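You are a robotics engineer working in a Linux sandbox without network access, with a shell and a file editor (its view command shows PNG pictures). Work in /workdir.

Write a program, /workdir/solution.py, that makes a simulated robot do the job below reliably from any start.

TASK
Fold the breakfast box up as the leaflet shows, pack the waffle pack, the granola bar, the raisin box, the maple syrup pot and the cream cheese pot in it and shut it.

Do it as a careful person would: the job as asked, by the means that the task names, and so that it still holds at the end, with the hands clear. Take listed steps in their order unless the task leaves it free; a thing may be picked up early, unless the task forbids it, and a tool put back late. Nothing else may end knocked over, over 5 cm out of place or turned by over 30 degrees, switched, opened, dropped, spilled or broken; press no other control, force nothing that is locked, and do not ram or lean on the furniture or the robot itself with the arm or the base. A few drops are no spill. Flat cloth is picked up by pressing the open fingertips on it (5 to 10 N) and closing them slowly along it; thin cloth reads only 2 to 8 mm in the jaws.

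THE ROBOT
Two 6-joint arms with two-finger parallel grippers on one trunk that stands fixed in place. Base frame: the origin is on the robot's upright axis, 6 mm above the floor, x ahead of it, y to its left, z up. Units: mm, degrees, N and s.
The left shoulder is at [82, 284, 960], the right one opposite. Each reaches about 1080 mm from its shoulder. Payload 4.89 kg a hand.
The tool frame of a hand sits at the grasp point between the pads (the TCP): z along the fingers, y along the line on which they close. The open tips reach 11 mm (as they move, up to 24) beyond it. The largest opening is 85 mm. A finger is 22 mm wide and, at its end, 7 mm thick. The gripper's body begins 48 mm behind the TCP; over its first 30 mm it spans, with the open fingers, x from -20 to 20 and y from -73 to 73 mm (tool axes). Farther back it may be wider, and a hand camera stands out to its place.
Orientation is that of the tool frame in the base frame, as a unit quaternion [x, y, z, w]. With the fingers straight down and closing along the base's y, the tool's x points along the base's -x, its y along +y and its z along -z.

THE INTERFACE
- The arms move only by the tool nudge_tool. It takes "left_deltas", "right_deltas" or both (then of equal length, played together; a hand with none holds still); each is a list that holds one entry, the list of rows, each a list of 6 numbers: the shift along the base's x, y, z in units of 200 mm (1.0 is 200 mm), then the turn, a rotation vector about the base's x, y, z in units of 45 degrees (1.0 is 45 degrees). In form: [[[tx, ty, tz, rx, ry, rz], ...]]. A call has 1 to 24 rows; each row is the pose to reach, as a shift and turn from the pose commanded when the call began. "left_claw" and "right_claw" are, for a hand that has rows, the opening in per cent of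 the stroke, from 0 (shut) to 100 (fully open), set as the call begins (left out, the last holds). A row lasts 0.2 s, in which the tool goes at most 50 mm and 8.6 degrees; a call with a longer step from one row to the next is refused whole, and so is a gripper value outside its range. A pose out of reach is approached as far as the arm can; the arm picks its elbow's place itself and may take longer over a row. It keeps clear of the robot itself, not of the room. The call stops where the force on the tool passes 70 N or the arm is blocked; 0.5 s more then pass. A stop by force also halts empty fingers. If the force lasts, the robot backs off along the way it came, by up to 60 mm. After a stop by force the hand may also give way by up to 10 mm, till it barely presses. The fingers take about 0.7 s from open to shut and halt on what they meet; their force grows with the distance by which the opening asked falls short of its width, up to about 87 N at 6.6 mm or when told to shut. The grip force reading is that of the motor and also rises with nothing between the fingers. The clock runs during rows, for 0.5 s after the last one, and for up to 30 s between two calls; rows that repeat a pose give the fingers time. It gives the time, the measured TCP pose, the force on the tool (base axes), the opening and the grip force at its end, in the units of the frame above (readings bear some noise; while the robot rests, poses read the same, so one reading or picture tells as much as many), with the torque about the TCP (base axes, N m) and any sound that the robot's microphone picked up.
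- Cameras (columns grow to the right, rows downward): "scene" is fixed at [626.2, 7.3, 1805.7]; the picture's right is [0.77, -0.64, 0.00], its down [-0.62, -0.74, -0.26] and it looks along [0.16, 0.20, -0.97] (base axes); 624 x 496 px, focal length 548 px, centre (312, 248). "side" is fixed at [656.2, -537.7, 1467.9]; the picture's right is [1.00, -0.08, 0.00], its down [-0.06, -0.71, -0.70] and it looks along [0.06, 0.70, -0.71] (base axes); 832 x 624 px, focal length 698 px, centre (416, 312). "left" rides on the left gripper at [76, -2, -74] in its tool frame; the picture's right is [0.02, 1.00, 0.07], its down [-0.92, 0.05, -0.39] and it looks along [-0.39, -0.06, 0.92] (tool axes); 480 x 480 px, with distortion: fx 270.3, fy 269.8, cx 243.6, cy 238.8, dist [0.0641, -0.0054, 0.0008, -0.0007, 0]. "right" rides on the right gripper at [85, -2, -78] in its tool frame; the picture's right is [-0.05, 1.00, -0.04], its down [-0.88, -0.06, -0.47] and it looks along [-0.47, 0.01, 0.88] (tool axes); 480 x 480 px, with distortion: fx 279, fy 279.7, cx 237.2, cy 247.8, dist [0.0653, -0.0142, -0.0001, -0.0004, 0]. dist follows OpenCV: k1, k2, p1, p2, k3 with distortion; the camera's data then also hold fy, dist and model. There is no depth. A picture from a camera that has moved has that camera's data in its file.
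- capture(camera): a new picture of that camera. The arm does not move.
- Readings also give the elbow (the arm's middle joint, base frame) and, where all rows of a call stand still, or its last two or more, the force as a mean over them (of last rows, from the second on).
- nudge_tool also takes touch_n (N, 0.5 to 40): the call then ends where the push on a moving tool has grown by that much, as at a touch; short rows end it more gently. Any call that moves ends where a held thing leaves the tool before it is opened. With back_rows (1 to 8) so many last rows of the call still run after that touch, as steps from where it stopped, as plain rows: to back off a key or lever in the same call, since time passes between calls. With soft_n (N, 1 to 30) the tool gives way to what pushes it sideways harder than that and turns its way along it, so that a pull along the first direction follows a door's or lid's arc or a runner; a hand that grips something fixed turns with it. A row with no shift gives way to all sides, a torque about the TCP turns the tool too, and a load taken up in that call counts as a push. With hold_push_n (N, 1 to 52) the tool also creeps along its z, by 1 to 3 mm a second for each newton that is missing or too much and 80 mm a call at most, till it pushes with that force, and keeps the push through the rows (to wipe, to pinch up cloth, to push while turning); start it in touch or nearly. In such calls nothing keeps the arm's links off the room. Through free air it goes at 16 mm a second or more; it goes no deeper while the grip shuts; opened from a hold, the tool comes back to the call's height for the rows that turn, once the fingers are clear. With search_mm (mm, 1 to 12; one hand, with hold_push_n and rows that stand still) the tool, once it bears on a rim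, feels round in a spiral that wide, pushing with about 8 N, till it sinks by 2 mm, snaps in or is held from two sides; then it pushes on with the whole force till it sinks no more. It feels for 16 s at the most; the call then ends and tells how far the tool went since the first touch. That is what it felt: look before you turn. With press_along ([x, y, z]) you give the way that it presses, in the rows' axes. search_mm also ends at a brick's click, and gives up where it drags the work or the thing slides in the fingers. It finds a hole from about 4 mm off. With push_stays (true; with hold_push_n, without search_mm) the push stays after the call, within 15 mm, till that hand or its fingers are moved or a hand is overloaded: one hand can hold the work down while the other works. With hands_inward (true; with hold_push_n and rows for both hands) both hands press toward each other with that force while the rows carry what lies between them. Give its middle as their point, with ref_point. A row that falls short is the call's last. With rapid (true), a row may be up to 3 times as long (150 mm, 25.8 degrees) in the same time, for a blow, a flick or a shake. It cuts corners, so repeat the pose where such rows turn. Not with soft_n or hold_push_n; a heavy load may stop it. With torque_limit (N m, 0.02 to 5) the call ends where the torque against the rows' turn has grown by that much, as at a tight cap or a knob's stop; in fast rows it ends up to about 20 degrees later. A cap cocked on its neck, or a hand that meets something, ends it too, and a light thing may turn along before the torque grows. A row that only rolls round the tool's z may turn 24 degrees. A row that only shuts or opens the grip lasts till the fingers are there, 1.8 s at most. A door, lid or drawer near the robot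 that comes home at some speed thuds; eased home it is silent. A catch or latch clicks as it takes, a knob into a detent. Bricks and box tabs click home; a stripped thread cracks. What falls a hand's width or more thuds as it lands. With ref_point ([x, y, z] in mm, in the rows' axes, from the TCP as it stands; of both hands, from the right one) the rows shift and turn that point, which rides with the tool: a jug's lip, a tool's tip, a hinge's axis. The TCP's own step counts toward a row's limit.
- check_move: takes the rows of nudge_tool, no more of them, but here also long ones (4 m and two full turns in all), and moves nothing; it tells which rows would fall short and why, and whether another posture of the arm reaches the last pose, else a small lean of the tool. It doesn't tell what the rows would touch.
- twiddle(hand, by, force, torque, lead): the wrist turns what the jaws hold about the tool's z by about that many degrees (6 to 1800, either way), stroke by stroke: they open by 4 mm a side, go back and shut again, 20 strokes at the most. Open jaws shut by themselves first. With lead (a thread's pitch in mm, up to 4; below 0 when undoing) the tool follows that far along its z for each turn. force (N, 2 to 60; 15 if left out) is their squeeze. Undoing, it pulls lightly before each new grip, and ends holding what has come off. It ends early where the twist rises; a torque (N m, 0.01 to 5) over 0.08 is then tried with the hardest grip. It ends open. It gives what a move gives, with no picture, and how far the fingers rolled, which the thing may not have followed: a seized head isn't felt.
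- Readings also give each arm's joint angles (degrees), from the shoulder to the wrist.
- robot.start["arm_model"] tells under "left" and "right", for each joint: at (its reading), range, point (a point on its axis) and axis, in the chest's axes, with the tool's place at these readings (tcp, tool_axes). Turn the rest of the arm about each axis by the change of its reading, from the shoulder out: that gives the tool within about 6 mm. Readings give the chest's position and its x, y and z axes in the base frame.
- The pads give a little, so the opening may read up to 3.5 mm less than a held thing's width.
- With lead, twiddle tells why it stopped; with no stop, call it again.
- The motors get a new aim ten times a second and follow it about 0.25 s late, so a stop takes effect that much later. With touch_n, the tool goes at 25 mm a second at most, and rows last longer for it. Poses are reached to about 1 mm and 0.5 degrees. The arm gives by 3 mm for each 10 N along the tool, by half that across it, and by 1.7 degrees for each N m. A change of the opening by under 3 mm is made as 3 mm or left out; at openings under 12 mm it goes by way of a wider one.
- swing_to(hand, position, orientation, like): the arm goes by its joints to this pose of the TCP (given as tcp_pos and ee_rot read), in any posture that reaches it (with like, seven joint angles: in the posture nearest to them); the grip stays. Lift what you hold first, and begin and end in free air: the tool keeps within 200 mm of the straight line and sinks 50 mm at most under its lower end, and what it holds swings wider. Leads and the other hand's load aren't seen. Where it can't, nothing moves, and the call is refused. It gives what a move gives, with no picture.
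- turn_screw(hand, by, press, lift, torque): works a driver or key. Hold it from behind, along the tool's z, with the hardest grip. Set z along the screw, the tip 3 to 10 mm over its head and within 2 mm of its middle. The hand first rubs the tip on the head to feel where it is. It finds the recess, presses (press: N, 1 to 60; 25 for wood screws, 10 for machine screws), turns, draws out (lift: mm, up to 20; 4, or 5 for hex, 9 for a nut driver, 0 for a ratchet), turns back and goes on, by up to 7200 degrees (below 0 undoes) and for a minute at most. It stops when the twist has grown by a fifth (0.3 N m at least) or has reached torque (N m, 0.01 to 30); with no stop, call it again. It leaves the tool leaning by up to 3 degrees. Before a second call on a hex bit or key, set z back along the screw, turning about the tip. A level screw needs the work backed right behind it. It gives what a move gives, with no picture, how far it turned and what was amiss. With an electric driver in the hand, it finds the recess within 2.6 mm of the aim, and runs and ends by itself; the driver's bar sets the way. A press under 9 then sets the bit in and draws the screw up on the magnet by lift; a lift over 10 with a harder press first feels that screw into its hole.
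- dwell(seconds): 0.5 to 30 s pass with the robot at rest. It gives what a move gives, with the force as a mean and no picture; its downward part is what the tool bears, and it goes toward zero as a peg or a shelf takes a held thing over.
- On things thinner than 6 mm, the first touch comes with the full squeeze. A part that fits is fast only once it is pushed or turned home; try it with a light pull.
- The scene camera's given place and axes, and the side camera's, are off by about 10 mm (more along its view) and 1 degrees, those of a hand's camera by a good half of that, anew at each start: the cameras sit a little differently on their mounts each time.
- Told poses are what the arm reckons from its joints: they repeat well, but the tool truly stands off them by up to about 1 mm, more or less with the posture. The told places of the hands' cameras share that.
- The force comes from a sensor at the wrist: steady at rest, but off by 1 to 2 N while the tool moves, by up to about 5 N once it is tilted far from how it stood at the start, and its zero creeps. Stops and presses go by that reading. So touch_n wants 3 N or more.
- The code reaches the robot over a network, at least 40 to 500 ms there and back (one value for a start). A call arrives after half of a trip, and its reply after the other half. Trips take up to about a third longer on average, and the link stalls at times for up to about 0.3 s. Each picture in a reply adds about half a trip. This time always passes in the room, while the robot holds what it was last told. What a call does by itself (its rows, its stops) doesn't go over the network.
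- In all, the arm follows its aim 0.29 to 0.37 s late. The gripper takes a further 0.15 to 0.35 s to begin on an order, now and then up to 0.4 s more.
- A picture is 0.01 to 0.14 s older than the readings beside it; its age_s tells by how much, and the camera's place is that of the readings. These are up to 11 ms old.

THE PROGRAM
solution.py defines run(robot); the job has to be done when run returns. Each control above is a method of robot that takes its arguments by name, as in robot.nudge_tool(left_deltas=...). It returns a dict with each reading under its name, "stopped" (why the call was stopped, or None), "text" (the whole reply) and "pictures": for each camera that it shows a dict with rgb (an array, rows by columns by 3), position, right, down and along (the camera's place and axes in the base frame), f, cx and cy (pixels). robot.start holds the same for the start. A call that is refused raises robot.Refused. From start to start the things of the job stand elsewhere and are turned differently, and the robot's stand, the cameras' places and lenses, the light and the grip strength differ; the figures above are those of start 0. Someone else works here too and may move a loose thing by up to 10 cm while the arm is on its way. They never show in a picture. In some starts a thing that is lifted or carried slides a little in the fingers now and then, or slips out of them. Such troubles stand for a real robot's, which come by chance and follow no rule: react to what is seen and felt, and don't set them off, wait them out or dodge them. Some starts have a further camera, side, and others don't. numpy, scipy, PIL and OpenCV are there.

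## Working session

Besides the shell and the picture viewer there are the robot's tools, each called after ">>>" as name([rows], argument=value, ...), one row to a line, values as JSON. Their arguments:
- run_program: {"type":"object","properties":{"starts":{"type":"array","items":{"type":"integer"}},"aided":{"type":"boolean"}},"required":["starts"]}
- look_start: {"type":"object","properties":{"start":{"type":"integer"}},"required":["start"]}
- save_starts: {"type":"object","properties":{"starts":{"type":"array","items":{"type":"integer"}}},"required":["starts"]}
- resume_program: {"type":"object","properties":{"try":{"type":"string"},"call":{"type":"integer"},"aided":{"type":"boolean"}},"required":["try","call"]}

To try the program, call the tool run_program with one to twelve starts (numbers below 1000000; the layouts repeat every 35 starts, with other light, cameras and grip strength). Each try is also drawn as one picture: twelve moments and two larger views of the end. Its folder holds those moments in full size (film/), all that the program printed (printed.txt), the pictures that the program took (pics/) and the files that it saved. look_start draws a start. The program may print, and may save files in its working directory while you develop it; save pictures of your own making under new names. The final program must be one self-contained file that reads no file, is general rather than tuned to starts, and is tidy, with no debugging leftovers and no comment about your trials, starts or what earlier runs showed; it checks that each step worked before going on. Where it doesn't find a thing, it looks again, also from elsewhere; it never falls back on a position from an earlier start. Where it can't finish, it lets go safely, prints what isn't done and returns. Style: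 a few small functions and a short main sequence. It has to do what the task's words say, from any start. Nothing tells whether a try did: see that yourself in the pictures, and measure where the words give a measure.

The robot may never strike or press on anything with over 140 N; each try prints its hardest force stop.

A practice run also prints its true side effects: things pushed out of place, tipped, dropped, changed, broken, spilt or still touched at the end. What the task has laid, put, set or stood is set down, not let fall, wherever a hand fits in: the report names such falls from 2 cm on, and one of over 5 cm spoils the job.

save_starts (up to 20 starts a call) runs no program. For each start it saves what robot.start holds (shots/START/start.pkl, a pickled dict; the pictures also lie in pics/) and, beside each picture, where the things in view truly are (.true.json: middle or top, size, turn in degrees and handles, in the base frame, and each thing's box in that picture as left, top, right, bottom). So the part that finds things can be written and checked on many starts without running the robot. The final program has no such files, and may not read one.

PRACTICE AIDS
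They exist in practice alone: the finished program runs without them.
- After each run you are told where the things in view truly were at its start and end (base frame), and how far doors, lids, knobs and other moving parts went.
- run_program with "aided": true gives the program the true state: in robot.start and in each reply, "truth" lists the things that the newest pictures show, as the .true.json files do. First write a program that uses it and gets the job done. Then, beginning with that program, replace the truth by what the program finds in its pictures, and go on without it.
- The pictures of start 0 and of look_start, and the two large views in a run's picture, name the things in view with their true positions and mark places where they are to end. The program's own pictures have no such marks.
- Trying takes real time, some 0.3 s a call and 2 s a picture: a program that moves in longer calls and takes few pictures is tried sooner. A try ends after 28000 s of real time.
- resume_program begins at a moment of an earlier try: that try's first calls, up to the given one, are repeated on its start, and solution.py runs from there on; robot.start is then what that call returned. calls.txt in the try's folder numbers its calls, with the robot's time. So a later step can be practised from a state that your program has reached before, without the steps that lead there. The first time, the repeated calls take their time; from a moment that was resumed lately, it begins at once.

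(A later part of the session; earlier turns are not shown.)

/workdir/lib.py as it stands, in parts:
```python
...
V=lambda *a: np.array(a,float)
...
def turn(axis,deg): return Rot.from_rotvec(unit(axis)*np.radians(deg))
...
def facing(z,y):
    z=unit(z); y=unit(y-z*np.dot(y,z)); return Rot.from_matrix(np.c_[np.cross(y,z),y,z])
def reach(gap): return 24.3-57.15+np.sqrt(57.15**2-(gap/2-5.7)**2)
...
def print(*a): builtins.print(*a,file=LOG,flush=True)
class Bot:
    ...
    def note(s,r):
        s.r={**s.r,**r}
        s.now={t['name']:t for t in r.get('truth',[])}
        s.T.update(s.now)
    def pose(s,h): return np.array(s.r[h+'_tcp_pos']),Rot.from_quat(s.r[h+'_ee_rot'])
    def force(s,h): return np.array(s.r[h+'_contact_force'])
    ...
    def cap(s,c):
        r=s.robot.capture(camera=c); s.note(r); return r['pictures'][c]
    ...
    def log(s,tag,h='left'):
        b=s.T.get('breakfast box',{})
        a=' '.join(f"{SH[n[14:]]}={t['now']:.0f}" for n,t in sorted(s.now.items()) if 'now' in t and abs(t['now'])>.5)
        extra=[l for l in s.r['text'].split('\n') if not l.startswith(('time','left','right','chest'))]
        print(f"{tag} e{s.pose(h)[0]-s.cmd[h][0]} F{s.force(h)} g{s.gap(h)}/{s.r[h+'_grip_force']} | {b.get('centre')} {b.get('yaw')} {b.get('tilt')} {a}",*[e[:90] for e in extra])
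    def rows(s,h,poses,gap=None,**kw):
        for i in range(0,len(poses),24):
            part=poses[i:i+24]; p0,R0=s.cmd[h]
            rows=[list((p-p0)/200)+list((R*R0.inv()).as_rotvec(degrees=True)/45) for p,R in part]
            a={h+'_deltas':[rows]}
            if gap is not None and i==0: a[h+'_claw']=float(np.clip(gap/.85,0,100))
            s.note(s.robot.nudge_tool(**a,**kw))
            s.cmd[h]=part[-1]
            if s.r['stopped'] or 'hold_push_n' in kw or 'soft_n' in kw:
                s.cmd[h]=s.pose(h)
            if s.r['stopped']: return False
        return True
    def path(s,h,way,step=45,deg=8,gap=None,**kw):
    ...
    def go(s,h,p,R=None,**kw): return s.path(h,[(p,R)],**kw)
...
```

```bash
cd /workdir && cat $(ls -d runs/* | tail -1)/log.txt
```

```text
above e[-0.9  0.1  0.1] F[-0.1 -0.2  0. ] g0.0/69.5 | [710.0, 246.0, 736.0] 6.0 0 
hold e[-0.2  0.1 11.5] F[-2.8 -2.2 21.5] g0.0/69.1 | [710.0, 247.0, 736.0] 6.0 0 
[-60.   -9.7   4.7]
down e[-1.  -0.2  1.6] F[ 0.9 -0.3  2.4] g0.0/69.2 | [710.0, 247.0, 736.0] 6.0 0 
[159.   -0.2   1.1]
push e[ 1.  -0.   3.7] F[4.4 0.6 6. ] g0.0/69.4 | [710.0, 247.0, 736.0] 6.0 0 
[152.1  -0.2   3.1]
5 [150.   -0.1   5.8] e[-0.9 -0.1  0.8] F[ 0.1  0.1 -0.3] g0.0/69.1 | [710.0, 247.0, 736.0] 6.0 0 
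10 [149.6  -0.2   9.5] e[-0.8 -0.2  0.3] F[-0.1  0.1 -0.6] g0.0/69.4 | [710.0, 247.0, 736.0] 6.0 0 
15 [148.6  -0.2  14.4] e[-0.8 -0.3  0.8] F[ 0.2 -0.1 -0.8] g0.0/68.6 | [710.0, 247.0, 736.0] 6.0 0 
20 [147.5   0.4  18. ] e[-0.8  0.4  0.3] F[ 0.2 -0.1 -0.2] g0.0/69.6 | [710.0, 247.0, 736.0] 6.0 0 
25 [146.4  -0.3  22.2] e[-0.3 -0.3  0.6] F[ 0.3  0.5 -0.8] g0.0/69.0 | [710.0, 247.0, 736.0] 6.0 0 
30 [144.1  -0.2  26.2] e[-0.7 -0.2  0.7] F[-0.2 -0.1 -0.8] g0.0/69.3 | [710.0, 247.0, 736.0] 6.0 0 
35 [141.6  -0.   29.1] e[-0.9 -0.1 -0.2] F[0.2 0.3 0. ] g0.0/69.1 | [710.0, 247.0, 736.0] 6.0 0 
40 [139.3  -0.2  33.2] e[-0.6 -0.2  0.6] F[ 0.1  0.3 -0.2] g0.0/68.7 | [710.0, 247.0, 736.0] 6.0 0 
45 [136.1  -0.2  36.2] e[-1.  -0.2  0.3] F[0.1 0.2 0.1] g0.0/69.2 | [710.0, 247.0, 736.0] 6.0 0 
off e[-0.3 -0.2  0.3] F[-0.5 -0.1  0.2] g0.0/69.3 | [710.0, 247.0, 736.0] 6.0 0 
low e[-5.5 -0.4 20.2] F[0.  0.3 0. ] g0.0/68.9 | [710.0, 247.0, 736.0] 6.0 0 
in e[-4.9  0.1 20.2] F[ 0.3 -0.2 -0.5] g0.0/69.9 | [710.0, 247.0, 736.0] 6.0 0 
60 [124.4   0.4  29.7] e[0.1 0.5 2.3] F[-0.3  0.7 -0.5] g0.0/69.3 | [710.0, 247.0, 736.0] 6.0 0 
   rel e[-30.7  -1.8  19. ] F[-0.2  0.5  0. ] g0.0/69.5 | [710.0, 247.0, 736.0] 5.0 0 
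90 [129.7   1.3  24.9] e[ 32.5   4.7 -14.8] F[0.  0.1 0.1] g0.0/69.2 | [710.0, 247.0, 736.0] 5.0 0 
   rel e[-34.   -1.5  19.5] F[ 0.2 -0.2 -0.4] g0.0/68.9 | [710.0, 247.0, 736.0] 5.0 0 
110 [125.1   1.6  25.8] e[ 44.3   6.1 -13.6] F[ 0.5  0.2 -0.1] g0.0/69.5 | [710.0, 247.0, 736.0] 5.0 0 
   rel e[-35.6  -1.3  20.7] F[-0.2  0.3  0.1] g0.0/69.3 | [710.0, 247.0, 736.0] 5.0 0 
130 [124.2   3.   27.8] e[54.2  8.5 -6.1] F[ 0.   0.2 -0.9] g0.0/69.0 | [710.0, 247.0, 736.0] 5.0 0 
   rel e[-38.3  -0.3  23. ] F[ 0.1  0.6 -0.3] g0.0/69.0 | [710.0, 247.0, 736.0] 5.0 0 
150 [120.9   3.3  29.5] e[59.2  9.5  4.4] F[ 0.7  0.2 -0.4] g0.0/68.8 | [710.0, 247.0, 736.0] 5.0 0 
   rel e[-40.6   0.   25.5] F[ 0.2  0.5 -0.2] g0.0/69.4 | [710.0, 247.0, 736.0] 5.0 0 
10s e[-40.6   0.3  25.1] F[ 0.2  0.4 -0.5] g0.0/69.1 | [710.0, 247.0, 736.0] 5.0 0 
30s e[-40.5   0.3  25.1] F[ 0.1  0.2 -0.3] g0.0/69.4 | [711.0, 247.0, 736.0] 5.0 0 
```

```bash
cd /workdir
python3 - <<'E'
s=open('lib.py').read()
s=s.replace("""            if s.r['stopped']: return False""","""            if np.linalg.norm(s.pose(h)[0]-s.cmd[h][0])>2.5+np.linalg.norm(s.force(h))*.7:
                print('SHORT',h,s.pose(h)[0]-s.cmd[h][0],s.r[h+'_joint angles'],[l for l in s.r['text'].split('\\n') if not l.startswith(('time','left_','right_','chest'))]); s.cmd[h]=s.pose(h)
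            if s.r['stopped']: return False""")
open('lib.py','w').write(s)
E
cat > e3.py <<'E'
def run(robot):
    b=Bot(robot); h='left'
    c,B=V(710,246.3,734.1),turn(Z,5.7)
    W=lambda *p: c+B.apply(p)
    def at(pt,R,off): # tool point off placed at box point pt
        R=B*R; return W(*pt)-R.apply(off),R
    def lean(a): return turn(Y,-a)*facing(-Z,X)   # a>0: hand leans to -x
    def tip(h,off):
        p,R=b.pose(h); return B.inv().apply(p+R.apply(off)-c)
    T0=V(0,0,24); E=V(0,42.5,reach(85))
    RH=facing(V(.5,.55,-1),V(1,1,0))
    b.go(h,*at((160,0,60),lean(-3),E),gap=85); b.log('above')
    b.path('right',[at((-60,-10,100),RH,T0),at((-60,-10,20),RH,T0)],gap=0)
    b.go('right',*at((-60,-10,-7),RH,T0)); b.log('hold','right'); print(tip('right',T0))
    b.go(h,*at((160,0,-1),lean(-3),E)); b.log('down'); print(tip(h,E))
    b.go(h,*at((150.5,0,-2),lean(-3),E),step=3); b.log('push'); print(tip(h,E))
    def arc(a,r,n): a=np.radians(a); return (101.5+r*np.cos(a)-n*np.sin(a),0,1.5+r*np.sin(a)+n*np.cos(a))
    a0=0
    for a in (5,10,15,20,25,30,35,40,45):
        b.rows(h,[at(arc(t,49,-1.8),lean(-3+t*.3),E) for t in np.linspace(a0,a,3)[1:]]); a0=a; b.log(f'{a} {tip(h,E)}')
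    b.go(h,*at((165,0,40),lean(-3),E)); b.log('off')
    b.go(h,*at((165,0,3),lean(-10),E)); b.log('low')
    b.path(h,[at((150,0,3),lean(-10),E),at((130,0,22),lean(-10),E)],step=6); b.log('in')
    b.cap('side')
    for a in (60,80,100,120,140):
        b.path(h,[at(arc(t,42,-1.5),lean(-5),E) for t in np.linspace(50,a,8)]); b.log(f'{a} {tip(h,E)}')
        b.path(h,[at(arc(t,42,-1.5),lean(-5),E) for t in np.linspace(a,40,8)]); b.log(f'   rel')
    b.note(robot.dwell(seconds=10)); b.log('10s')
    b.note(robot.dwell(seconds=30)); b.log('30s')
    b.cap('side')
E
cat lib.py e3.py > solution.py
```

```text
(no output)
```

>>> run_program(starts=[0], aided=true)

```text
start 0: the program ran to its end; ended at 95 s after 31 calls; force stops 0; side effects: bb box is still touched; picture: runs/010_start0/film.png
truly, at the start (base frame, mm): breakfast box middle [710.0, 246.0, 736.0], turned 6.0 degrees; waffle pack middle [809.0, -193.0, 744.0], turned 14.0 degrees; breakfast box inside top [709.0, 248.0, 737.0], turned 6.0 degrees; granola bar middle [861.0, -39.0, 743.0], turned 70.0 degrees; raisin box middle [667.0, -111.0, 744.0], turned 52.0 degrees; maple syrup pot middle [768.0, -60.0, 743.0], turned -18.0 degrees; cream cheese pot middle [1035.0, 48.0, 743.0], turned -37.0 degrees; breakfast box back wall middle [698.0, 364.0, 736.0], turned to -0.0 degrees (shut 90.0, open 0.0); breakfast box lid middle [687.0, 477.0, 736.0], turned to 0.0 degrees (shut 90.0, open 0.0); breakfast box left back ear middle [571.0, 351.0, 736.0], turned to 0.0 degrees (shut 90.0, open 0.0); breakfast box left lid wing middle [570.0, 469.0, 736.0], turned to 0.0 degrees (shut 90.0, open 0.0); breakfast box right back ear middle [826.0, 376.0, 736.0], turned to 0.0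 degrees (shut 90.0, open 0.0); breakfast box right lid wing middle [804.0, 491.0, 736.0], turned to 0.0 degrees (shut 90.0, open 0.0); breakfast box left side middle [582.0, 234.0, 736.0], turned to 0.0 degrees (shut 90.0, open 0.0); breakfast box lid flap middle [677.0, 585.0, 736.0], turned to 0.0 degrees (shut 90.0, open 0.0); breakfast box right side middle [837.0, 259.0, 736.0], turned to 0.0 degrees (shut 90.0, open 0.0)
truly, at the end (base frame, mm): breakfast box middle [710.0, 248.0, 736.0], turned 6.0 degrees; waffle pack middle [809.0, -193.0, 744.0], turned 14.0 degrees; breakfast box inside top [710.0, 249.0, 737.0], turned 6.0 degrees; granola bar middle [861.0, -39.0, 743.0], turned 70.0 degrees; raisin box middle [667.0, -111.0, 744.0], turned 52.0 degrees; maple syrup pot middle [768.0, -60.0, 743.0], turned -18.0 degrees; cream cheese pot middle [1035.0, 48.0, 743.0], turned -37.0 degrees; breakfast box right side middle [821.0, 259.0, 761.0], turned to 68.4 degrees (shut 90.0, open 0.0); breakfast box left side middle [582.0, 235.0, 736.0], turned to 0.0 degrees (shut 90.0, open 0.0); breakfast box left front ear middle [594.0, 118.0, 736.0], turned to 0.0 degrees (shut 90.0, open 0.0); breakfast box right front ear middle [832.0, 142.0, 760.0], turned to -0.0 degrees (shut 90.0, open 0.0); breakfast box right back ear middle [809.0, 376.0, 760.0], turned to -0.0 degrees (shut 90.0, open 0.0); breakfast box front wall middle [722.0, 130.0, 736.0], turned to 0.0 degrees (shut 90.0, open 0.0); breakfast box wall top middle [725.0, 100.0, 736.0], turned to -0.0 degrees (shut 90.0, open 0.0); breakfast box left back ear middle [571.0, 352.0, 736.0], turned to 0.0 degrees (shut 90.0, open 0.0); breakfast box back wall middle [698.0, 365.0, 736.0], turned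 to 0.0 degrees (shut 90.0, open 0.0)
truly, parts that move: breakfast box back wall turns from 90 (shut) to 0 (open) degrees: -0 at the start, -0 to -0 on the way, 0 at the end; breakfast box lid turns from 90 (shut) to 0 (open) degrees: 0 at the start, 0 to 0 on the way, 0 at the end; breakfast box left back ear turns from 90 (shut) to 0 (open) degrees: 0 at the start, 0 to 0 on the way, 0 at the end; breakfast box left lid wing turns from 90 (shut) to 0 (open) degrees: 0 at the start, 0 to 0 on the way, 0 at the end; breakfast box right back ear turns from 90 (shut) to 0 (open) degrees: 0 at the start, 0 to 0 on the way, -0 at the end; breakfast box right lid wing turns from 90 (shut) to 0 (open) degrees: 0 at the start, 0 to 0 on the way, 0 at the end; breakfast box left side turns from 90 (shut) to 0 (open) degrees: 0 at the start, 0 to 0 on the way, 0 at the end; breakfast box lid flap turns from 90 (shut) to 0 (open) degrees: 0 at the start, 0 to 0 on the way, 0 at the end
```

```bash
cd /workdir && cat $(ls -d runs/* | tail -1)/log.txt
```

```text
above e[-0.1  0.2 -0.2] F[-0.2 -0.4  0. ] g85.0/0.0 | [710.0, 246.0, 736.0] 6.0 0 
hold e[ 0.1  0.3 11.8] F[-2.5 -2.1 20.5] g0.0/69.0 | [710.0, 247.0, 736.0] 6.0 0 
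[-59.6  -9.6   5. ]
down e[-0.1  0.2  0.7] F[-0.3  1.2  3. ] g85.8/0.9 | [710.0, 247.0, 736.0] 6.0 0 
[159.9   0.1  -0.2]
push e[3.1 0.2 1.5] F[10.8  0.3  2.6] g85.8/0.4 | [710.0, 247.0, 736.0] 6.0 0 
[153.7  -0.3  -0.1]
5 [153.2   0.2   3.9] e[ 2.7  0.6 -0.3] F[11.2  0.7 -1.1] g85.8/0.5 | [710.0, 247.0, 736.0] 6.0 0 RS=4
10 [152.7   0.3   8.3] e[ 2.5  0.6 -0.2] F[11.3  0.4 -0.9] g85.8/0.9 | [710.0, 247.0, 736.0] 6.0 0 RS=9
15 [152.    0.3  12.1] e[ 2.6  0.4 -0.5] F[11.3  2.1 -1.6] g85.8/0.8 | [710.0, 247.0, 736.0] 6.0 0 RS=13
20 [150.7   0.3  16.4] e[ 2.5  0.5 -0.2] F[10.2  1.2 -2.1] g85.8/0.6 | [710.0, 247.0, 736.0] 6.0 0 RS=18
25 [149.2   0.5  20.6] e[ 2.5  0.6 -0.2] F[10.5  1.7 -1.3] g85.8/0.9 | [710.0, 247.0, 736.0] 6.0 0 RS=23
30 [147.    0.5  24.9] e[2.1 0.6 0.3] F[ 9.1  0.5 -0.5] g85.8/0.4 | [710.0, 247.0, 736.0] 6.0 0 RS=28
35 [145.    0.7  28.3] e[2.3 0.9 0. ] F[9.5 0.4 0.1] g85.8/0.7 | [709.0, 247.0, 736.0] 6.0 0 RS=33
40 [141.9   0.6  32.5] e[1.7 0.7 0.8] F[8.  1.8 0.9] g85.8/0.8 | [709.0, 247.0, 736.0] 6.0 0 RS=38
45 [139.2   0.6  35.9] e[1.7 0.7 0.8] F[7.7 1.8 1.1] g85.8/1.0 | [709.0, 247.0, 736.0] 6.0 0 RS=42
off e[-0.8 -0.  -0.2] F[-0.2  0.  -0.4] g85.0/0.1 | [709.0, 247.0, 736.0] 6.0 0 RS=17
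low e[-0.3 -0.  -0.3] F[ 0.2  0.3 -0.3] g85.0/0.1 | [709.0, 247.0, 736.0] 6.0 0 RS=17
in e[4.9 0.5 5. ] F[11.5  1.3  5.3] g85.8/0.4 | [709.0, 247.0, 736.0] 6.0 0 RS=48
60 [123.9   0.2  36.6] e[ 0.1  0.  -0.5] F[ 3.8  0.9 -2.8] g85.0/0.5 | [709.0, 247.0, 736.0] 6.0 0 RS=64
   rel e[0.6 0.  1.2] F[3.1 0.5 0.3] g85.0/0.6 | [709.0, 247.0, 736.0] 6.0 0 RS=49
80 [110.9   0.   41.7] e[ 0.7  0.1 -0.8] F[ 3.6  0.4 -2.9] g85.0/0.4 | [710.0, 247.0, 736.0] 6.0 0 RS=79
   rel e[1.1 0.2 1.2] F[2.3 0.2 1.6] g85.0/0.5 | [710.0, 247.0, 736.0] 6.0 0 RS=48
100 [96.7  0.2 43.1] e[ 1.   0.2 -0.1] F[ 4.5  0.1 -2.5] g85.0/0.1 | [710.0, 247.0, 736.0] 6.0 0 RS=97
   rel e[0.1 0.3 0.4] F[ 0.  -0.3  0.2] g85.0/0.1 | [710.0, 247.0, 736.0] 6.0 0 RS=50
120 [82.6  0.3 39.4] e[0.7 0.3 0.6] F[ 4.7  0.1 -0.6] g85.0/0.3 | [710.0, 247.0, 736.0] 6.0 0 RS=116
   rel e[0.  0.2 0.4] F[ 0.   0.1 -0.2] g85.0/0.0 | [710.0, 247.0, 736.0] 6.0 0 RS=59
140 [71.5  0.5 32.1] e[1.  0.4 2.2] F[3.  0.3 2.9] g85.0/0.3 | [710.0, 247.0, 736.0] 6.0 0 RS=134
   rel e[-0.2  0.6  0.3] F[ 0.1  0.  -0.2] g85.0/0.0 | [710.0, 247.0, 736.0] 6.0 0 RS=68
10s e[-0.3  0.6  0.1] F[ 0.  -0.2 -0.3] g85.0/0.0 | [710.0, 247.0, 736.0] 6.0 0 RS=68
30s e[-0.3  0.6  0.1] F[-0.1 -0.3 -0.2] g85.0/0.0 | [710.0, 248.0, 736.0] 6.0 0 RS=68
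```

```bash
cd /workdir && cat > e4.py <<'E'
def run(robot):
    b=Bot(robot); h='left'
    c,B=V(710,246.3,734.1),turn(Z,5.7)
    W=lambda *p: c+B.apply(p)
    def at(pt,R,off): # tool point off placed at box point pt
        R=B*R; return W(*pt)-R.apply(off),R
    def lean(a): return turn(Y,-a)*facing(-Z,X)   # a>0: hand leans to -x
    def tip(h,off):
        p,R=b.pose(h); return B.inv().apply(p+R.apply(off)-c)
    T0=V(0,0,24); E=V(0,42.5,reach(85))
    def arc(a,r,n): a=np.radians(a); return (101.5+r*np.cos(a)-n*np.sin(a),0,1.5+r*np.sin(a)+n*np.cos(a))
    for a,w in ((140,0),(140,0),(140,30),(160,0),(170,0),(180,0),(190,0),(205,3)):
        b.path(h,[at(arc(t,42,-1.5),lean(-5),E) for t in np.linspace(50,a,10)]); b.log(f'{a} {tip(h,E)}')
        if w: b.note(robot.dwell(seconds=w)); b.log('   wait')
        b.path(h,[at(arc(t,42,-1.5),lean(-5),E) for t in np.linspace(a,50,10)]); b.log(f'   rel')
    b.note(robot.dwell(seconds=30)); b.log('30s')
    b.cap('side')
E
cat lib.py e4.py > solution.py
```

```text
(no output)
```

>>> resume_program(try="010_start0", call=30, aided=true)

```text
start 0: the program ran to its end; ended at 206 s after 20 calls; force stops 0; side effects: bb box is still touched; picture: runs/011_start0/film.png
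truly, at the start (base frame, mm): breakfast box middle [710.0, 246.0, 736.0], turned 6.0 degrees; waffle pack middle [809.0, -193.0, 744.0], turned 14.0 degrees; breakfast box inside top [709.0, 248.0, 737.0], turned 6.0 degrees; granola bar middle [861.0, -39.0, 743.0], turned 70.0 degrees; raisin box middle [667.0, -111.0, 744.0], turned 52.0 degrees; maple syrup pot middle [768.0, -60.0, 743.0], turned -18.0 degrees; cream cheese pot middle [1035.0, 48.0, 743.0], turned -37.0 degrees; breakfast box back wall middle [698.0, 364.0, 736.0], turned to -0.0 degrees (shut 90.0, open 0.0); breakfast box lid middle [687.0, 477.0, 736.0], turned to 0.0 degrees (shut 90.0, open 0.0); breakfast box left back ear middle [571.0, 351.0, 736.0], turned to 0.0 degrees (shut 90.0, open 0.0); breakfast box left lid wing middle [570.0, 469.0, 736.0], turned to 0.0 degrees (shut 90.0, open 0.0); breakfast box right back ear middle [826.0, 376.0, 736.0], turned to 0.0 degrees (shut 90.0, open 0.0); breakfast box right lid wing middle [804.0, 491.0, 736.0], turned to 0.0 degrees (shut 90.0, open 0.0); breakfast box left side middle [582.0, 234.0, 736.0], turned to 0.0 degrees (shut 90.0, open 0.0); breakfast box lid flap middle [677.0, 585.0, 736.0], turned to 0.0 degrees (shut 90.0, open 0.0); breakfast box right side middle [837.0, 259.0, 736.0], turned to 0.0 degrees (shut 90.0, open 0.0)
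truly, at the end (base frame, mm): breakfast box middle [710.0, 248.0, 736.0], turned 6.0 degrees; waffle pack middle [809.0, -193.0, 744.0], turned 14.0 degrees; breakfast box inside top [710.0, 249.0, 737.0], turned 6.0 degrees; granola bar middle [861.0, -39.0, 743.0], turned 70.0 degrees; raisin box middle [667.0, -111.0, 744.0], turned 52.0 degrees; maple syrup pot middle [768.0, -60.0, 743.0], turned -18.0 degrees; cream cheese pot middle [1035.0, 48.0, 743.0], turned -37.0 degrees; breakfast box right side middle [808.0, 258.0, 762.0], turned to 96.1 degrees (shut 90.0, open 0.0); breakfast box left side middle [582.0, 235.0, 736.0], turned to 0.0 degrees (shut 90.0, open 0.0); breakfast box right front ear middle [839.0, 151.0, 764.0], turned to -44.1 degrees (shut 90.0, open 0.0); breakfast box left front ear middle [594.0, 118.0, 736.0], turned to -0.0 degrees (shut 90.0, open 0.0); breakfast box right back ear middle [817.0, 368.0, 764.0], turned to -44.1 degrees (shut 90.0, open 0.0); breakfast box front wall middle [722.0, 130.0, 736.0], turned to 0.0 degrees (shut 90.0, open 0.0); breakfast box wall top middle [725.0, 100.0, 736.0], turned to -0.0 degrees (shut 90.0, open 0.0); breakfast box left back ear middle [571.0, 352.0, 736.0], turned to 0.0 degrees (shut 90.0, open 0.0); breakfast box back wall middle [698.0, 365.0, 736.0], turned to 0.0 degrees (shut 90.0, open 0.0)
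truly, parts that move: breakfast box back wall turns from 90 (shut) to 0 (open) degrees: -0 at the start, -0 to -0 on the way, 0 at the end; breakfast box lid turns from 90 (shut) to 0 (open) degrees: 0 at the start, 0 to 0 on the way, 0 at the end; breakfast box left back ear turns from 90 (shut) to 0 (open) degrees: 0 at the start, 0 to 0 on the way, 0 at the end; breakfast box left lid wing turns from 90 (shut) to 0 (open) degrees: 0 at the start, 0 to 0 on the way, 0 at the end; breakfast box right back ear turns from 90 (shut) to 0 (open) degrees: 0 at the start, -78.9 to 0 on the way, -44.1 at the end; breakfast box right lid wing turns from 90 (shut) to 0 (open) degrees: 0 at the start, 0 to 0 on the way, 0 at the end; breakfast box left side turns from 90 (shut) to 0 (open) degrees: 0 at the start, 0 to 0 on the way, 0 at the end; breakfast box lid flap turns from 90 (shut) to 0 (open) degrees: 0 at the start, 0 to 0 on the way, 0 at the end
```

```bash
cd /workdir && cat $(ls -d runs/* | tail -1)/log.txt
```

```text
140 [71.6 -0.8 32. ] e[ 1.2 -0.7  1.9] F[ 3.3 -2.   3.6] g85.0/0.5 | [710.0, 248.0, 736.0] 6.0 0 RS=134
   rel e[-0.1 -0.2 -0.3] F[-0.2 -0.2 -0.1] g85.0/0.1 | [710.0, 248.0, 736.0] 6.0 0 rbe=-1 rfe=-1 RS=72
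140 [71.2 -0.6 32.2] e[ 0.8 -0.6  2.3] F[2.7 0.2 3.8] g85.0/0.4 | [710.0, 248.0, 736.0] 6.0 0 rbe=-1 rfe=-1 RS=135
   rel e[ 0.2 -0.7 -0.1] F[0.  0.  0.2] g85.0/0.0 | [710.0, 248.0, 736.0] 6.0 0 rbe=-1 rfe=-1 RS=75
140 [71.5 -0.5 31.9] e[ 1.1 -0.5  2. ] F[3.3 0.1 3.7] g85.0/0.4 | [710.0, 248.0, 736.0] 6.0 0 rbe=-1 rfe=-1 RS=135
   wait e[ 1.  -0.5  1.9] F[2.9 0.2 3.4] g85.0/0.7 | [710.0, 248.0, 736.0] 6.0 0 rbe=-1 rfe=-1 RS=135
   rel e[-0.  -0.7  0.1] F[ 0.1  0.3 -0.1] g85.0/0.0 | [710.0, 248.0, 736.0] 6.0 0 rbe=-1 rfe=-1 RS=80
160 [67.2 -0.5 27. ] e[ 4.2 -0.2  8.5] F[ 7.4  0.9 14.3] g85.8/0.5 | [710.0, 248.0, 736.0] 6.0 0 rbe=-16 rfe=-16 RS=143
   rel e[-0.2 -0.4 -0.3] F[ 0.5 -0.2 -0.1] g85.0/0.2 | [710.0, 248.0, 736.0] 6.0 0 rbe=-7 rfe=-7 RS=83
170 [66.9 -0.2 23.5] e[ 5.9  0.3 11.5] F[ 9.   1.2 19.3] g86.1/4.1 | [710.0, 248.0, 736.0] 6.0 0 rbe=-28 rfe=-28 RS=148
   rel e[ 0.3 -0.1 -0.1] F[ 0.2 -0.4 -0.3] g85.0/0.1 | [710.0, 248.0, 736.0] 6.0 0 rbe=-19 rfe=-19 RS=85
180 [66.6 -0.5 17.2] e[ 6.5  0.  12.4] F[11.2  1.1 20.3] g86.4/9.1 | [710.0, 248.0, 736.0] 6.0 0 rbe=-54 rfe=-54 RS=155
   rel e[ 0.4 -0.1  0.4] F[ 0.2 -0.1 -0.2] g85.0/0.0 | [710.0, 248.0, 736.0] 6.0 0 rbe=-35 rfe=-35 RS=89
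190 [67.8 -0.5 11.9] e[ 7.3  0.2 14.2] F[10.2  2.3 26.1] g86.1/4.6 | [710.0, 248.0, 736.0] 6.0 0 rbe=-79 rfe=-79 RS=161
   rel e[ 0.5 -0.7 -0.1] F[-0.4 -0.2  0. ] g85.0/0.1 | [710.0, 248.0, 736.0] 6.0 0 rbe=-39 rfe=-39 RS=92
205 [73.5 -0.3  8.5] e[ 9.9  0.6 20.9] F[12.9  3.  38.1] g84.7/0.2 | [710.0, 248.0, 736.0] 6.0 0 rbe=-79 rfe=-79 RS=162
   wait e[ 9.6  0.5 20.9] F[12.7  2.9 37.3] g84.7/0.1 | [710.0, 248.0, 736.0] 6.0 0 rbe=-79 rfe=-79 RS=162
   rel e[ 0.2 -0.9 -0.4] F[ 0.2 -0.1  0.4] g85.0/0.1 | [710.0, 248.0, 736.0] 6.0 0 rbe=-44 rfe=-44 RS=96
30s e[ 0.2 -0.9 -0.2] F[ 0.2 -0.2  0.2] g85.0/0.1 | [710.0, 248.0, 736.0] 6.0 0 rbe=-44 rfe=-44 RS=96
```

>>> save_starts(starts=[35,37,49,68,70,72,84,103,107,1001,1002,1003,1004,1005,1006,1007,1008,1009,1010,1011])

```text
shots/35: start.pkl, pics/000_scene.true.json, pics/000_right.true.json, pics/000_left.true.json, pics/000_side.true.json
shots/37: start.pkl, pics/000_scene.true.json, pics/000_right.true.json, pics/000_left.true.json, pics/000_side.true.json
shots/49: start.pkl, pics/000_scene.true.json, pics/000_right.true.json, pics/000_left.true.json, pics/000_side.true.json
shots/68: start.pkl, pics/000_scene.true.json, pics/000_right.true.json, pics/000_left.true.json, pics/000_side.true.json
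shots/70: start.pkl, pics/000_scene.true.json, pics/000_right.true.json, pics/000_left.true.json, pics/000_side.true.json
shots/72: start.pkl, pics/000_scene.true.json, pics/000_right.true.json, pics/000_left.true.json, pics/000_side.true.json
shots/84: start.pkl, pics/000_scene.true.json, pics/000_right.true.json, pics/000_left.true.json, pics/000_side.true.json
shots/103: start.pkl, pics/000_scene.true.json, pics/000_right.true.json, pics/000_left.true.json, pics/000_side.true.json
shots/107: start.pkl, pics/000_scene.true.json, pics/000_right.true.json, pics/000_left.true.json, pics/000_side.true.json
shots/1001: start.pkl, pics/000_scene.true.json, pics/000_right.true.json, pics/000_left.true.json, pics/000_side.true.json
shots/1002: start.pkl, pics/000_scene.true.json, pics/000_right.true.json, pics/000_left.true.json, pics/000_side.true.json
shots/1003: start.pkl, pics/000_scene.true.json, pics/000_right.true.json, pics/000_left.true.json, pics/000_side.true.json
shots/1004: start.pkl, pics/000_scene.true.json, pics/000_right.true.json, pics/000_left.true.json, pics/000_side.true.json
shots/1005: start.pkl, pics/000_scene.true.json, pics/000_right.true.json, pics/000_left.true.json, pics/000_side.true.json
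shots/1006: start.pkl, pics/000_scene.true.json, pics/000_right.true.json, pics/000_left.true.json, pics/000_side.true.json
shots/1007: start.pkl, pics/000_scene.true.json, pics/000_right.true.json, pics/000_left.true.json, pics/000_side.true.json
shots/1008: start.pkl, pics/000_scene.true.json, pics/000_right.true.json, pics/000_left.true.json, pics/000_side.true.json
shots/1009: start.pkl, pics/000_scene.true.json, pics/000_right.true.json, pics/000_left.true.json, pics/000_side.true.json
shots/1010: start.pkl, pics/000_scene.true.json, pics/000_right.true.json, pics/000_left.true.json, pics/000_side.true.json
shots/1011: start.pkl, pics/000_scene.true.json, pics/000_right.true.json, pics/000_left.true.json, pics/000_side.true.json
```

```bash
cd /workdir
cat > ortho.py <<'E'
import pickle,cv2,numpy as np,json,os
def load(s):
    d=pickle.load(open(f'shots/{s}/start.pkl','rb')); T={}
    for c in d['pictures']:
        for t in json.load(open(f'shots/{s}/pics/000_{c}.true.json'))['things']: T[t['name']]=t
    return d,T
if __name__=='__main__':
  ims=[]
  for s in range(35):
    d,T=load(s); p=d['pictures']['scene']; z=T['breakfast box']['centre'][2]
    xs=np.arange(1250,450,-4.);ys=np.arange(750,-550,-4.)
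    P=np.stack(list(np.meshgrid(xs,ys,indexing='ij'))+[np.full((len(xs),len(ys)),z)],-1)-p['position']
    w=P@p['along'];u=P@p['right']/w*p['f']+p['cx'];v=P@p['down']/w*p['f']+p['cy']
    im=cv2.remap(p['rgb'][:,:,::-1],u.astype('f'),v.astype('f'),1)
    for y0 in (420,-420): cv2.circle(im,(int((750-y0)/4),int((1250-60)/4)),225,(255,255,255),1)
    cv2.putText(im,str(s),(5,20),0,.7,(0,255,255),2); ims.append(im)
  ims.append(ims[0]*0)
  cv2.imwrite('v/a.png',np.vstack([np.hstack(ims[i:i+6]) for i in range(0,36,6)]))
  for s in (0,35,70,2,37,72,107,14,49,84,33,68,103,1001,1002,1003,1004,1005,1006,1007,1008,1009,1010,1011):
    d,T=load(s); print(s,s%35,list(d['pictures']),T['breakfast box']['centre'],T['breakfast box']['yaw'],T['breakfast box']['size'],T['waffle pack']['centre'],T['waffle pack']['size'])
E
python3 ortho.py
```

```text
0 0 ['scene', 'right', 'left', 'side'] [710.0, 246.0, 736.0] 6.0 [203.0, 183.0, 3.0] [809.0, -193.0, 744.0] [97.0, 48.0, 19.0]
35 0 ['scene', 'right', 'left', 'side'] [710.0, 246.0, 736.0] 6.0 [203.0, 183.0, 3.0] [809.0, -193.0, 744.0] [97.0, 48.0, 19.0]
70 0 ['scene', 'right', 'left', 'side'] [710.0, 246.0, 736.0] 6.0 [203.0, 183.0, 3.0] [809.0, -193.0, 744.0] [97.0, 48.0, 19.0]
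2 2 ['scene', 'right', 'left', 'side'] [877.0, 189.0, 743.0] 23.0 [203.0, 183.0, 3.0] [850.0, -243.0, 752.0] [96.0, 48.0, 21.0]
37 2 ['scene', 'right', 'left', 'side'] [877.0, 189.0, 743.0] 23.0 [203.0, 183.0, 3.0] [850.0, -243.0, 752.0] [96.0, 48.0, 21.0]
72 2 ['scene', 'right', 'left', 'side'] [877.0, 189.0, 743.0] 23.0 [203.0, 183.0, 3.0] [850.0, -243.0, 752.0] [96.0, 48.0, 21.0]
107 2 ['scene', 'right', 'left', 'side'] [877.0, 189.0, 743.0] 23.0 [203.0, 183.0, 3.0] [850.0, -243.0, 752.0] [96.0, 48.0, 21.0]
14 14 ['scene', 'right', 'left', 'side'] [757.0, 261.0, 733.0] 49.0 [203.0, 183.0, 3.0] [846.0, -2.0, 742.0] [101.0, 50.0, 21.0]
49 14 ['scene', 'right', 'left', 'side'] [757.0, 261.0, 733.0] 49.0 [203.0, 183.0, 3.0] [846.0, -2.0, 742.0] [101.0, 50.0, 21.0]
84 14 ['scene', 'right', 'left', 'side'] [757.0, 261.0, 733.0] 49.0 [203.0, 183.0, 3.0] [846.0, -2.0, 742.0] [101.0, 50.0, 21.0]
33 33 ['scene', 'right', 'left', 'side'] [753.0, 340.0, 742.0] 23.0 [203.0, 183.0, 3.0] [673.0, -185.0, 750.0] [96.0, 48.0, 19.0]
68 33 ['scene', 'right', 'left', 'side'] [753.0, 340.0, 742.0] 23.0 [203.0, 183.0, 3.0] [673.0, -185.0, 750.0] [96.0, 48.0, 19.0]
103 33 ['scene', 'right', 'left', 'side'] [753.0, 340.0, 742.0] 23.0 [203.0, 183.0, 3.0] [673.0, -185.0, 750.0] [96.0, 48.0, 19.0]
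1001 21 ['scene', 'right', 'left', 'side'] [816.0, 186.0, 751.0] 34.0 [203.0, 183.0, 3.0] [892.0, -116.0, 760.0] [98.0, 49.0, 21.0]
1002 22 ['scene', 'right', 'left', 'side'] [772.0, 312.0, 745.0] 9.0 [203.0, 183.0, 3.0] [999.0, 35.0, 754.0] [98.0, 49.0, 22.0]
1003 23 ['scene', 'right', 'left', 'side'] [789.0, 93.0, 751.0] -4.0 [203.0, 183.0, 3.0] [941.0, -138.0, 759.0] [93.0, 47.0, 20.0]
1004 24 ['scene', 'right', 'left', 'side'] [811.0, 129.0, 740.0] 22.0 [203.0, 183.0, 3.0] [892.0, -144.0, 748.0] [103.0, 52.0, 19.0]
1005 25 ['scene', 'right', 'left', 'side'] [719.0, 160.0, 743.0] 2.0 [203.0, 183.0, 3.0] [850.0, -137.0, 752.0] [98.0, 49.0, 21.0]
1006 26 ['scene', 'right', 'left', 'side'] [784.0, 157.0, 733.0] -15.0 [203.0, 183.0, 3.0] [912.0, -191.0, 741.0] [107.0, 53.0, 19.0]
1007 27 ['scene', 'right', 'left', 'side'] [742.0, 171.0, 745.0] -5.0 [203.0, 183.0, 3.0] [1001.0, -108.0, 755.0] [105.0, 52.0, 22.0]
1008 28 ['scene', 'right', 'left', 'side'] [844.0, 219.0, 732.0] -8.0 [203.0, 183.0, 3.0] [859.0, -192.0, 740.0] [100.0, 50.0, 19.0]
1009 29 ['scene', 'right', 'left', 'side'] [735.0, 181.0, 746.0] 9.0 [203.0, 183.0, 3.0] [929.0, -288.0, 754.0] [95.0, 48.0, 19.0]
1010 30 ['scene', 'right', 'left', 'side'] [738.0, 159.0, 743.0] -2.0 [203.0, 183.0, 3.0] [970.0, 31.0, 752.0] [94.0, 47.0, 20.0]
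1011 31 ['scene', 'right', 'left', 'side'] [771.0, 91.0, 733.0] 21.0 [203.0, 183.0, 3.0] [981.0, -98.0, 742.0] [94.0, 47.0, 22.0]
```

View /workdir/v/a.png

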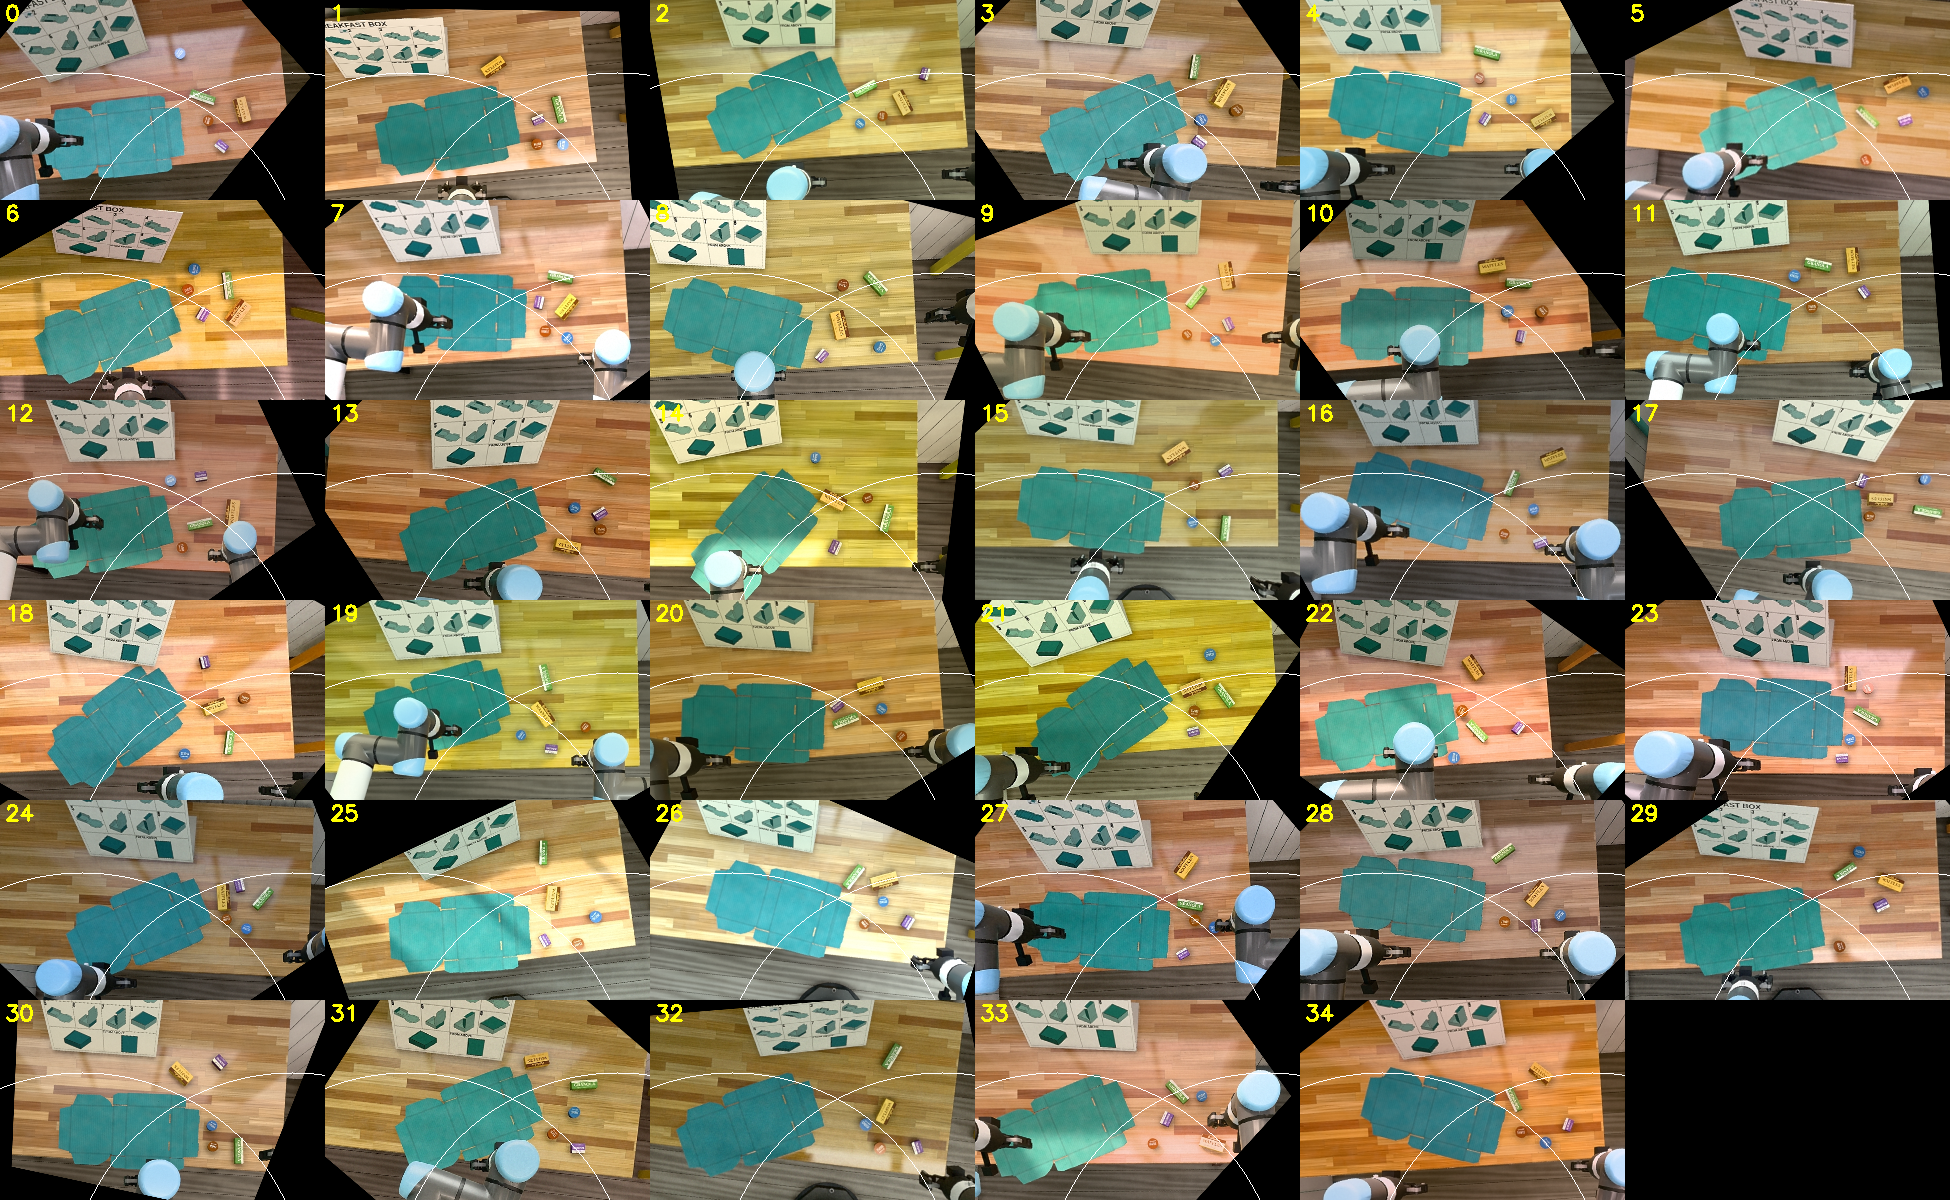

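```bash
cd /workdir
cat > lib2.py <<'E'
PIV={'back wall':(0,91.5),'front wall':(0,-91.5),'left side':(-101.5,0),'right side':(101.5,0)}
def pad(g,s): return V(0,s*g/2,reach(g))
T0=V(0,0,24)
AX=facing(-Z,X)   # closing along x, camera +y
AXN=facing(-Z,-X) # camera -y
rx=lambda a: turn(X,a); ry=lambda a: turn(Y,a); rz=lambda a: turn(Z,a)
class Job(Bot):
    def loc(s,z=None):
        bx=s.T['breakfast box']; A=[(0,0)];P=[bx['centre'][:2]]
        for n,p in PIV.items():
            t=s.now.get('breakfast box '+n)
            if t: A.append(p);P.append(t['pivot'][:2])
        A=np.array(A,float)@[1,1j];P=np.array(P)@[1,1j]
        w=((P-P.mean())*np.conj(A-A.mean())).sum()+4000*np.exp(1j*np.radians(bx['yaw'])); w/=abs(w); c=P.mean()-w*A.mean()
        if z is not None: s.z=z
        s.c=V(c.real,c.imag,s.z); s.B=turn(Z,np.degrees(np.angle(w)))
    def at(s,pt,R,off=T0):
        R=s.B*R; return s.c+s.B.apply(np.array(pt,float))-R.apply(off),R
    def tip(s,h,off=T0):
        p,R=s.pose(h); return s.B.inv().apply(p+R.apply(off)-s.c)
    def mv(s,h,off,*way,tag=None,**kw):
        ok=s.path(h,[s.at(p,R,off) for p,R in way],**kw)
        if tag: s.log(f'{tag} {s.tip(h,off)}',h)
        return ok
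    def wait(s,t): s.note(s.robot.dwell(seconds=t))
def cs(a): return np.cos(np.radians(a)),np.sin(np.radians(a))
E
cat > e5.py <<'E'
def side(b,s):
    h='left'; E=pad(85,s)
    def arc(a,r,n): c,sn=cs(a); return (s*(101.5+r*c-n*sn),20,1.5+r*sn+n*c)
    L=lambda a: ry(s*a)*AX
    b.mv(h,E,((s*160,20,80),L(3)),((s*160,20,8),L(3)),gap=85)
    b.mv(h,E,((s*160,20,-1),L(3)),tag='down')
    b.mv(h,E,((s*150.5,20,-2),L(3)),step=3,tag='push')
    b.mv(h,E,*[(arc(t,49,-1.8),L(3-.3*t)) for t in np.linspace(2,48,16)],tag='arc')
    b.mv(h,E,((s*165,20,40),L(3)),((s*165,20,4),L(15)),tag='off')
    b.mv(h,E,*[(arc(t,np.interp(t,[5,45,70],[52,47,42]),-1.5),L(np.interp(t,[50,100],[15,3]))) for t in np.linspace(5,143,20)],tag='fold')
    b.wait(6)
    b.mv(h,E,(arc(120,48,-1.5),L(3)),(arc(90,48,-1.5),L(3)),(arc(65,48,-1.5),L(3)),((s*125,20,80),L(3)),tag='rel')
def ear(b,h,s,e,R):
    def arc(a,r=38):
        c,sn=cs(a); n=4*abs(c)+11*abs(sn)+3
        return (s*(108.5-r*sn+n*c),e*(88.2+r*c+n*sn),38)
    p=arc(-15)
    b.mv(h,T0,((p[0],p[1],85),R),(p,R),gap=0,tag='ear')
    b.mv(h,T0,*[(arc(t),R) for t in np.linspace(0,90,7)],tag='ear90')
    b.mv(h,T0,*[(arc(t),R) for t in np.linspace(100,155,5)],tag='ear155')
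    b.wait(6)
    p=arc(120)
    b.mv(h,T0,(p,R),((p[0],p[1],90),R),tag='ear rel')
def run(robot):
    b=Job(robot); b.loc(734.1)
    M=pad(85,0)
    b.mv('right',M,((0,-175,100),AXN),((0,-175,12),AXN),gap=85)
    b.mv('right',M,((0,-175,-12),AXN),step=10,tag='hold')
    side(b,-1); b.loc(); side(b,1); b.loc()
    ear(b,'left',1,1,AX); ear(b,'left',-1,1,AX); b.cap('side')
    b.mv('left',M,((0,60,100),AX),gap=85); b.mv('left',M,((0,60,12),AX))
    b.mv('left',M,((0,60,-12),AX),step=10,tag='hold')
    b.mv('right',M,((0,-175,90),AXN)); b.loc()
    ear(b,'right',1,-1,ry(-10)*rx(10)*AXN); ear(b,'right',-1,-1,AXN); b.cap('side')
    h='right'; E=pad(85,1)
    def arc(a,x,r=95,n=-1.8): c,sn=cs(a); return (x,-(91.5+r*c-n*sn),1.5+r*sn+n*c)
    L=lambda a: ry(-a)*AXN
    b.mv(h,E,((-107,-186.5,80),L(3)),((-107,-186.5,8),L(3)),gap=85)
    b.mv(h,E,((-107,-186.5,-1),L(3)),tag='down')
    b.mv(h,E,((-95,-186.5,-1.5),L(3)),step=3,tag='push')
    for a in (10,30,50):
        b.mv(h,E,*[(arc(t,-95),L(3+.25*t)) for t in np.linspace(max(2,a-18),a,6)],tag='rub')
    b.mv(h,E,(arc(50,-115),L(15)),tag='off')
    b.cap('side')
E
cat lib.py lib2.py e5.py > solution.py
```

```text
(no output)
```

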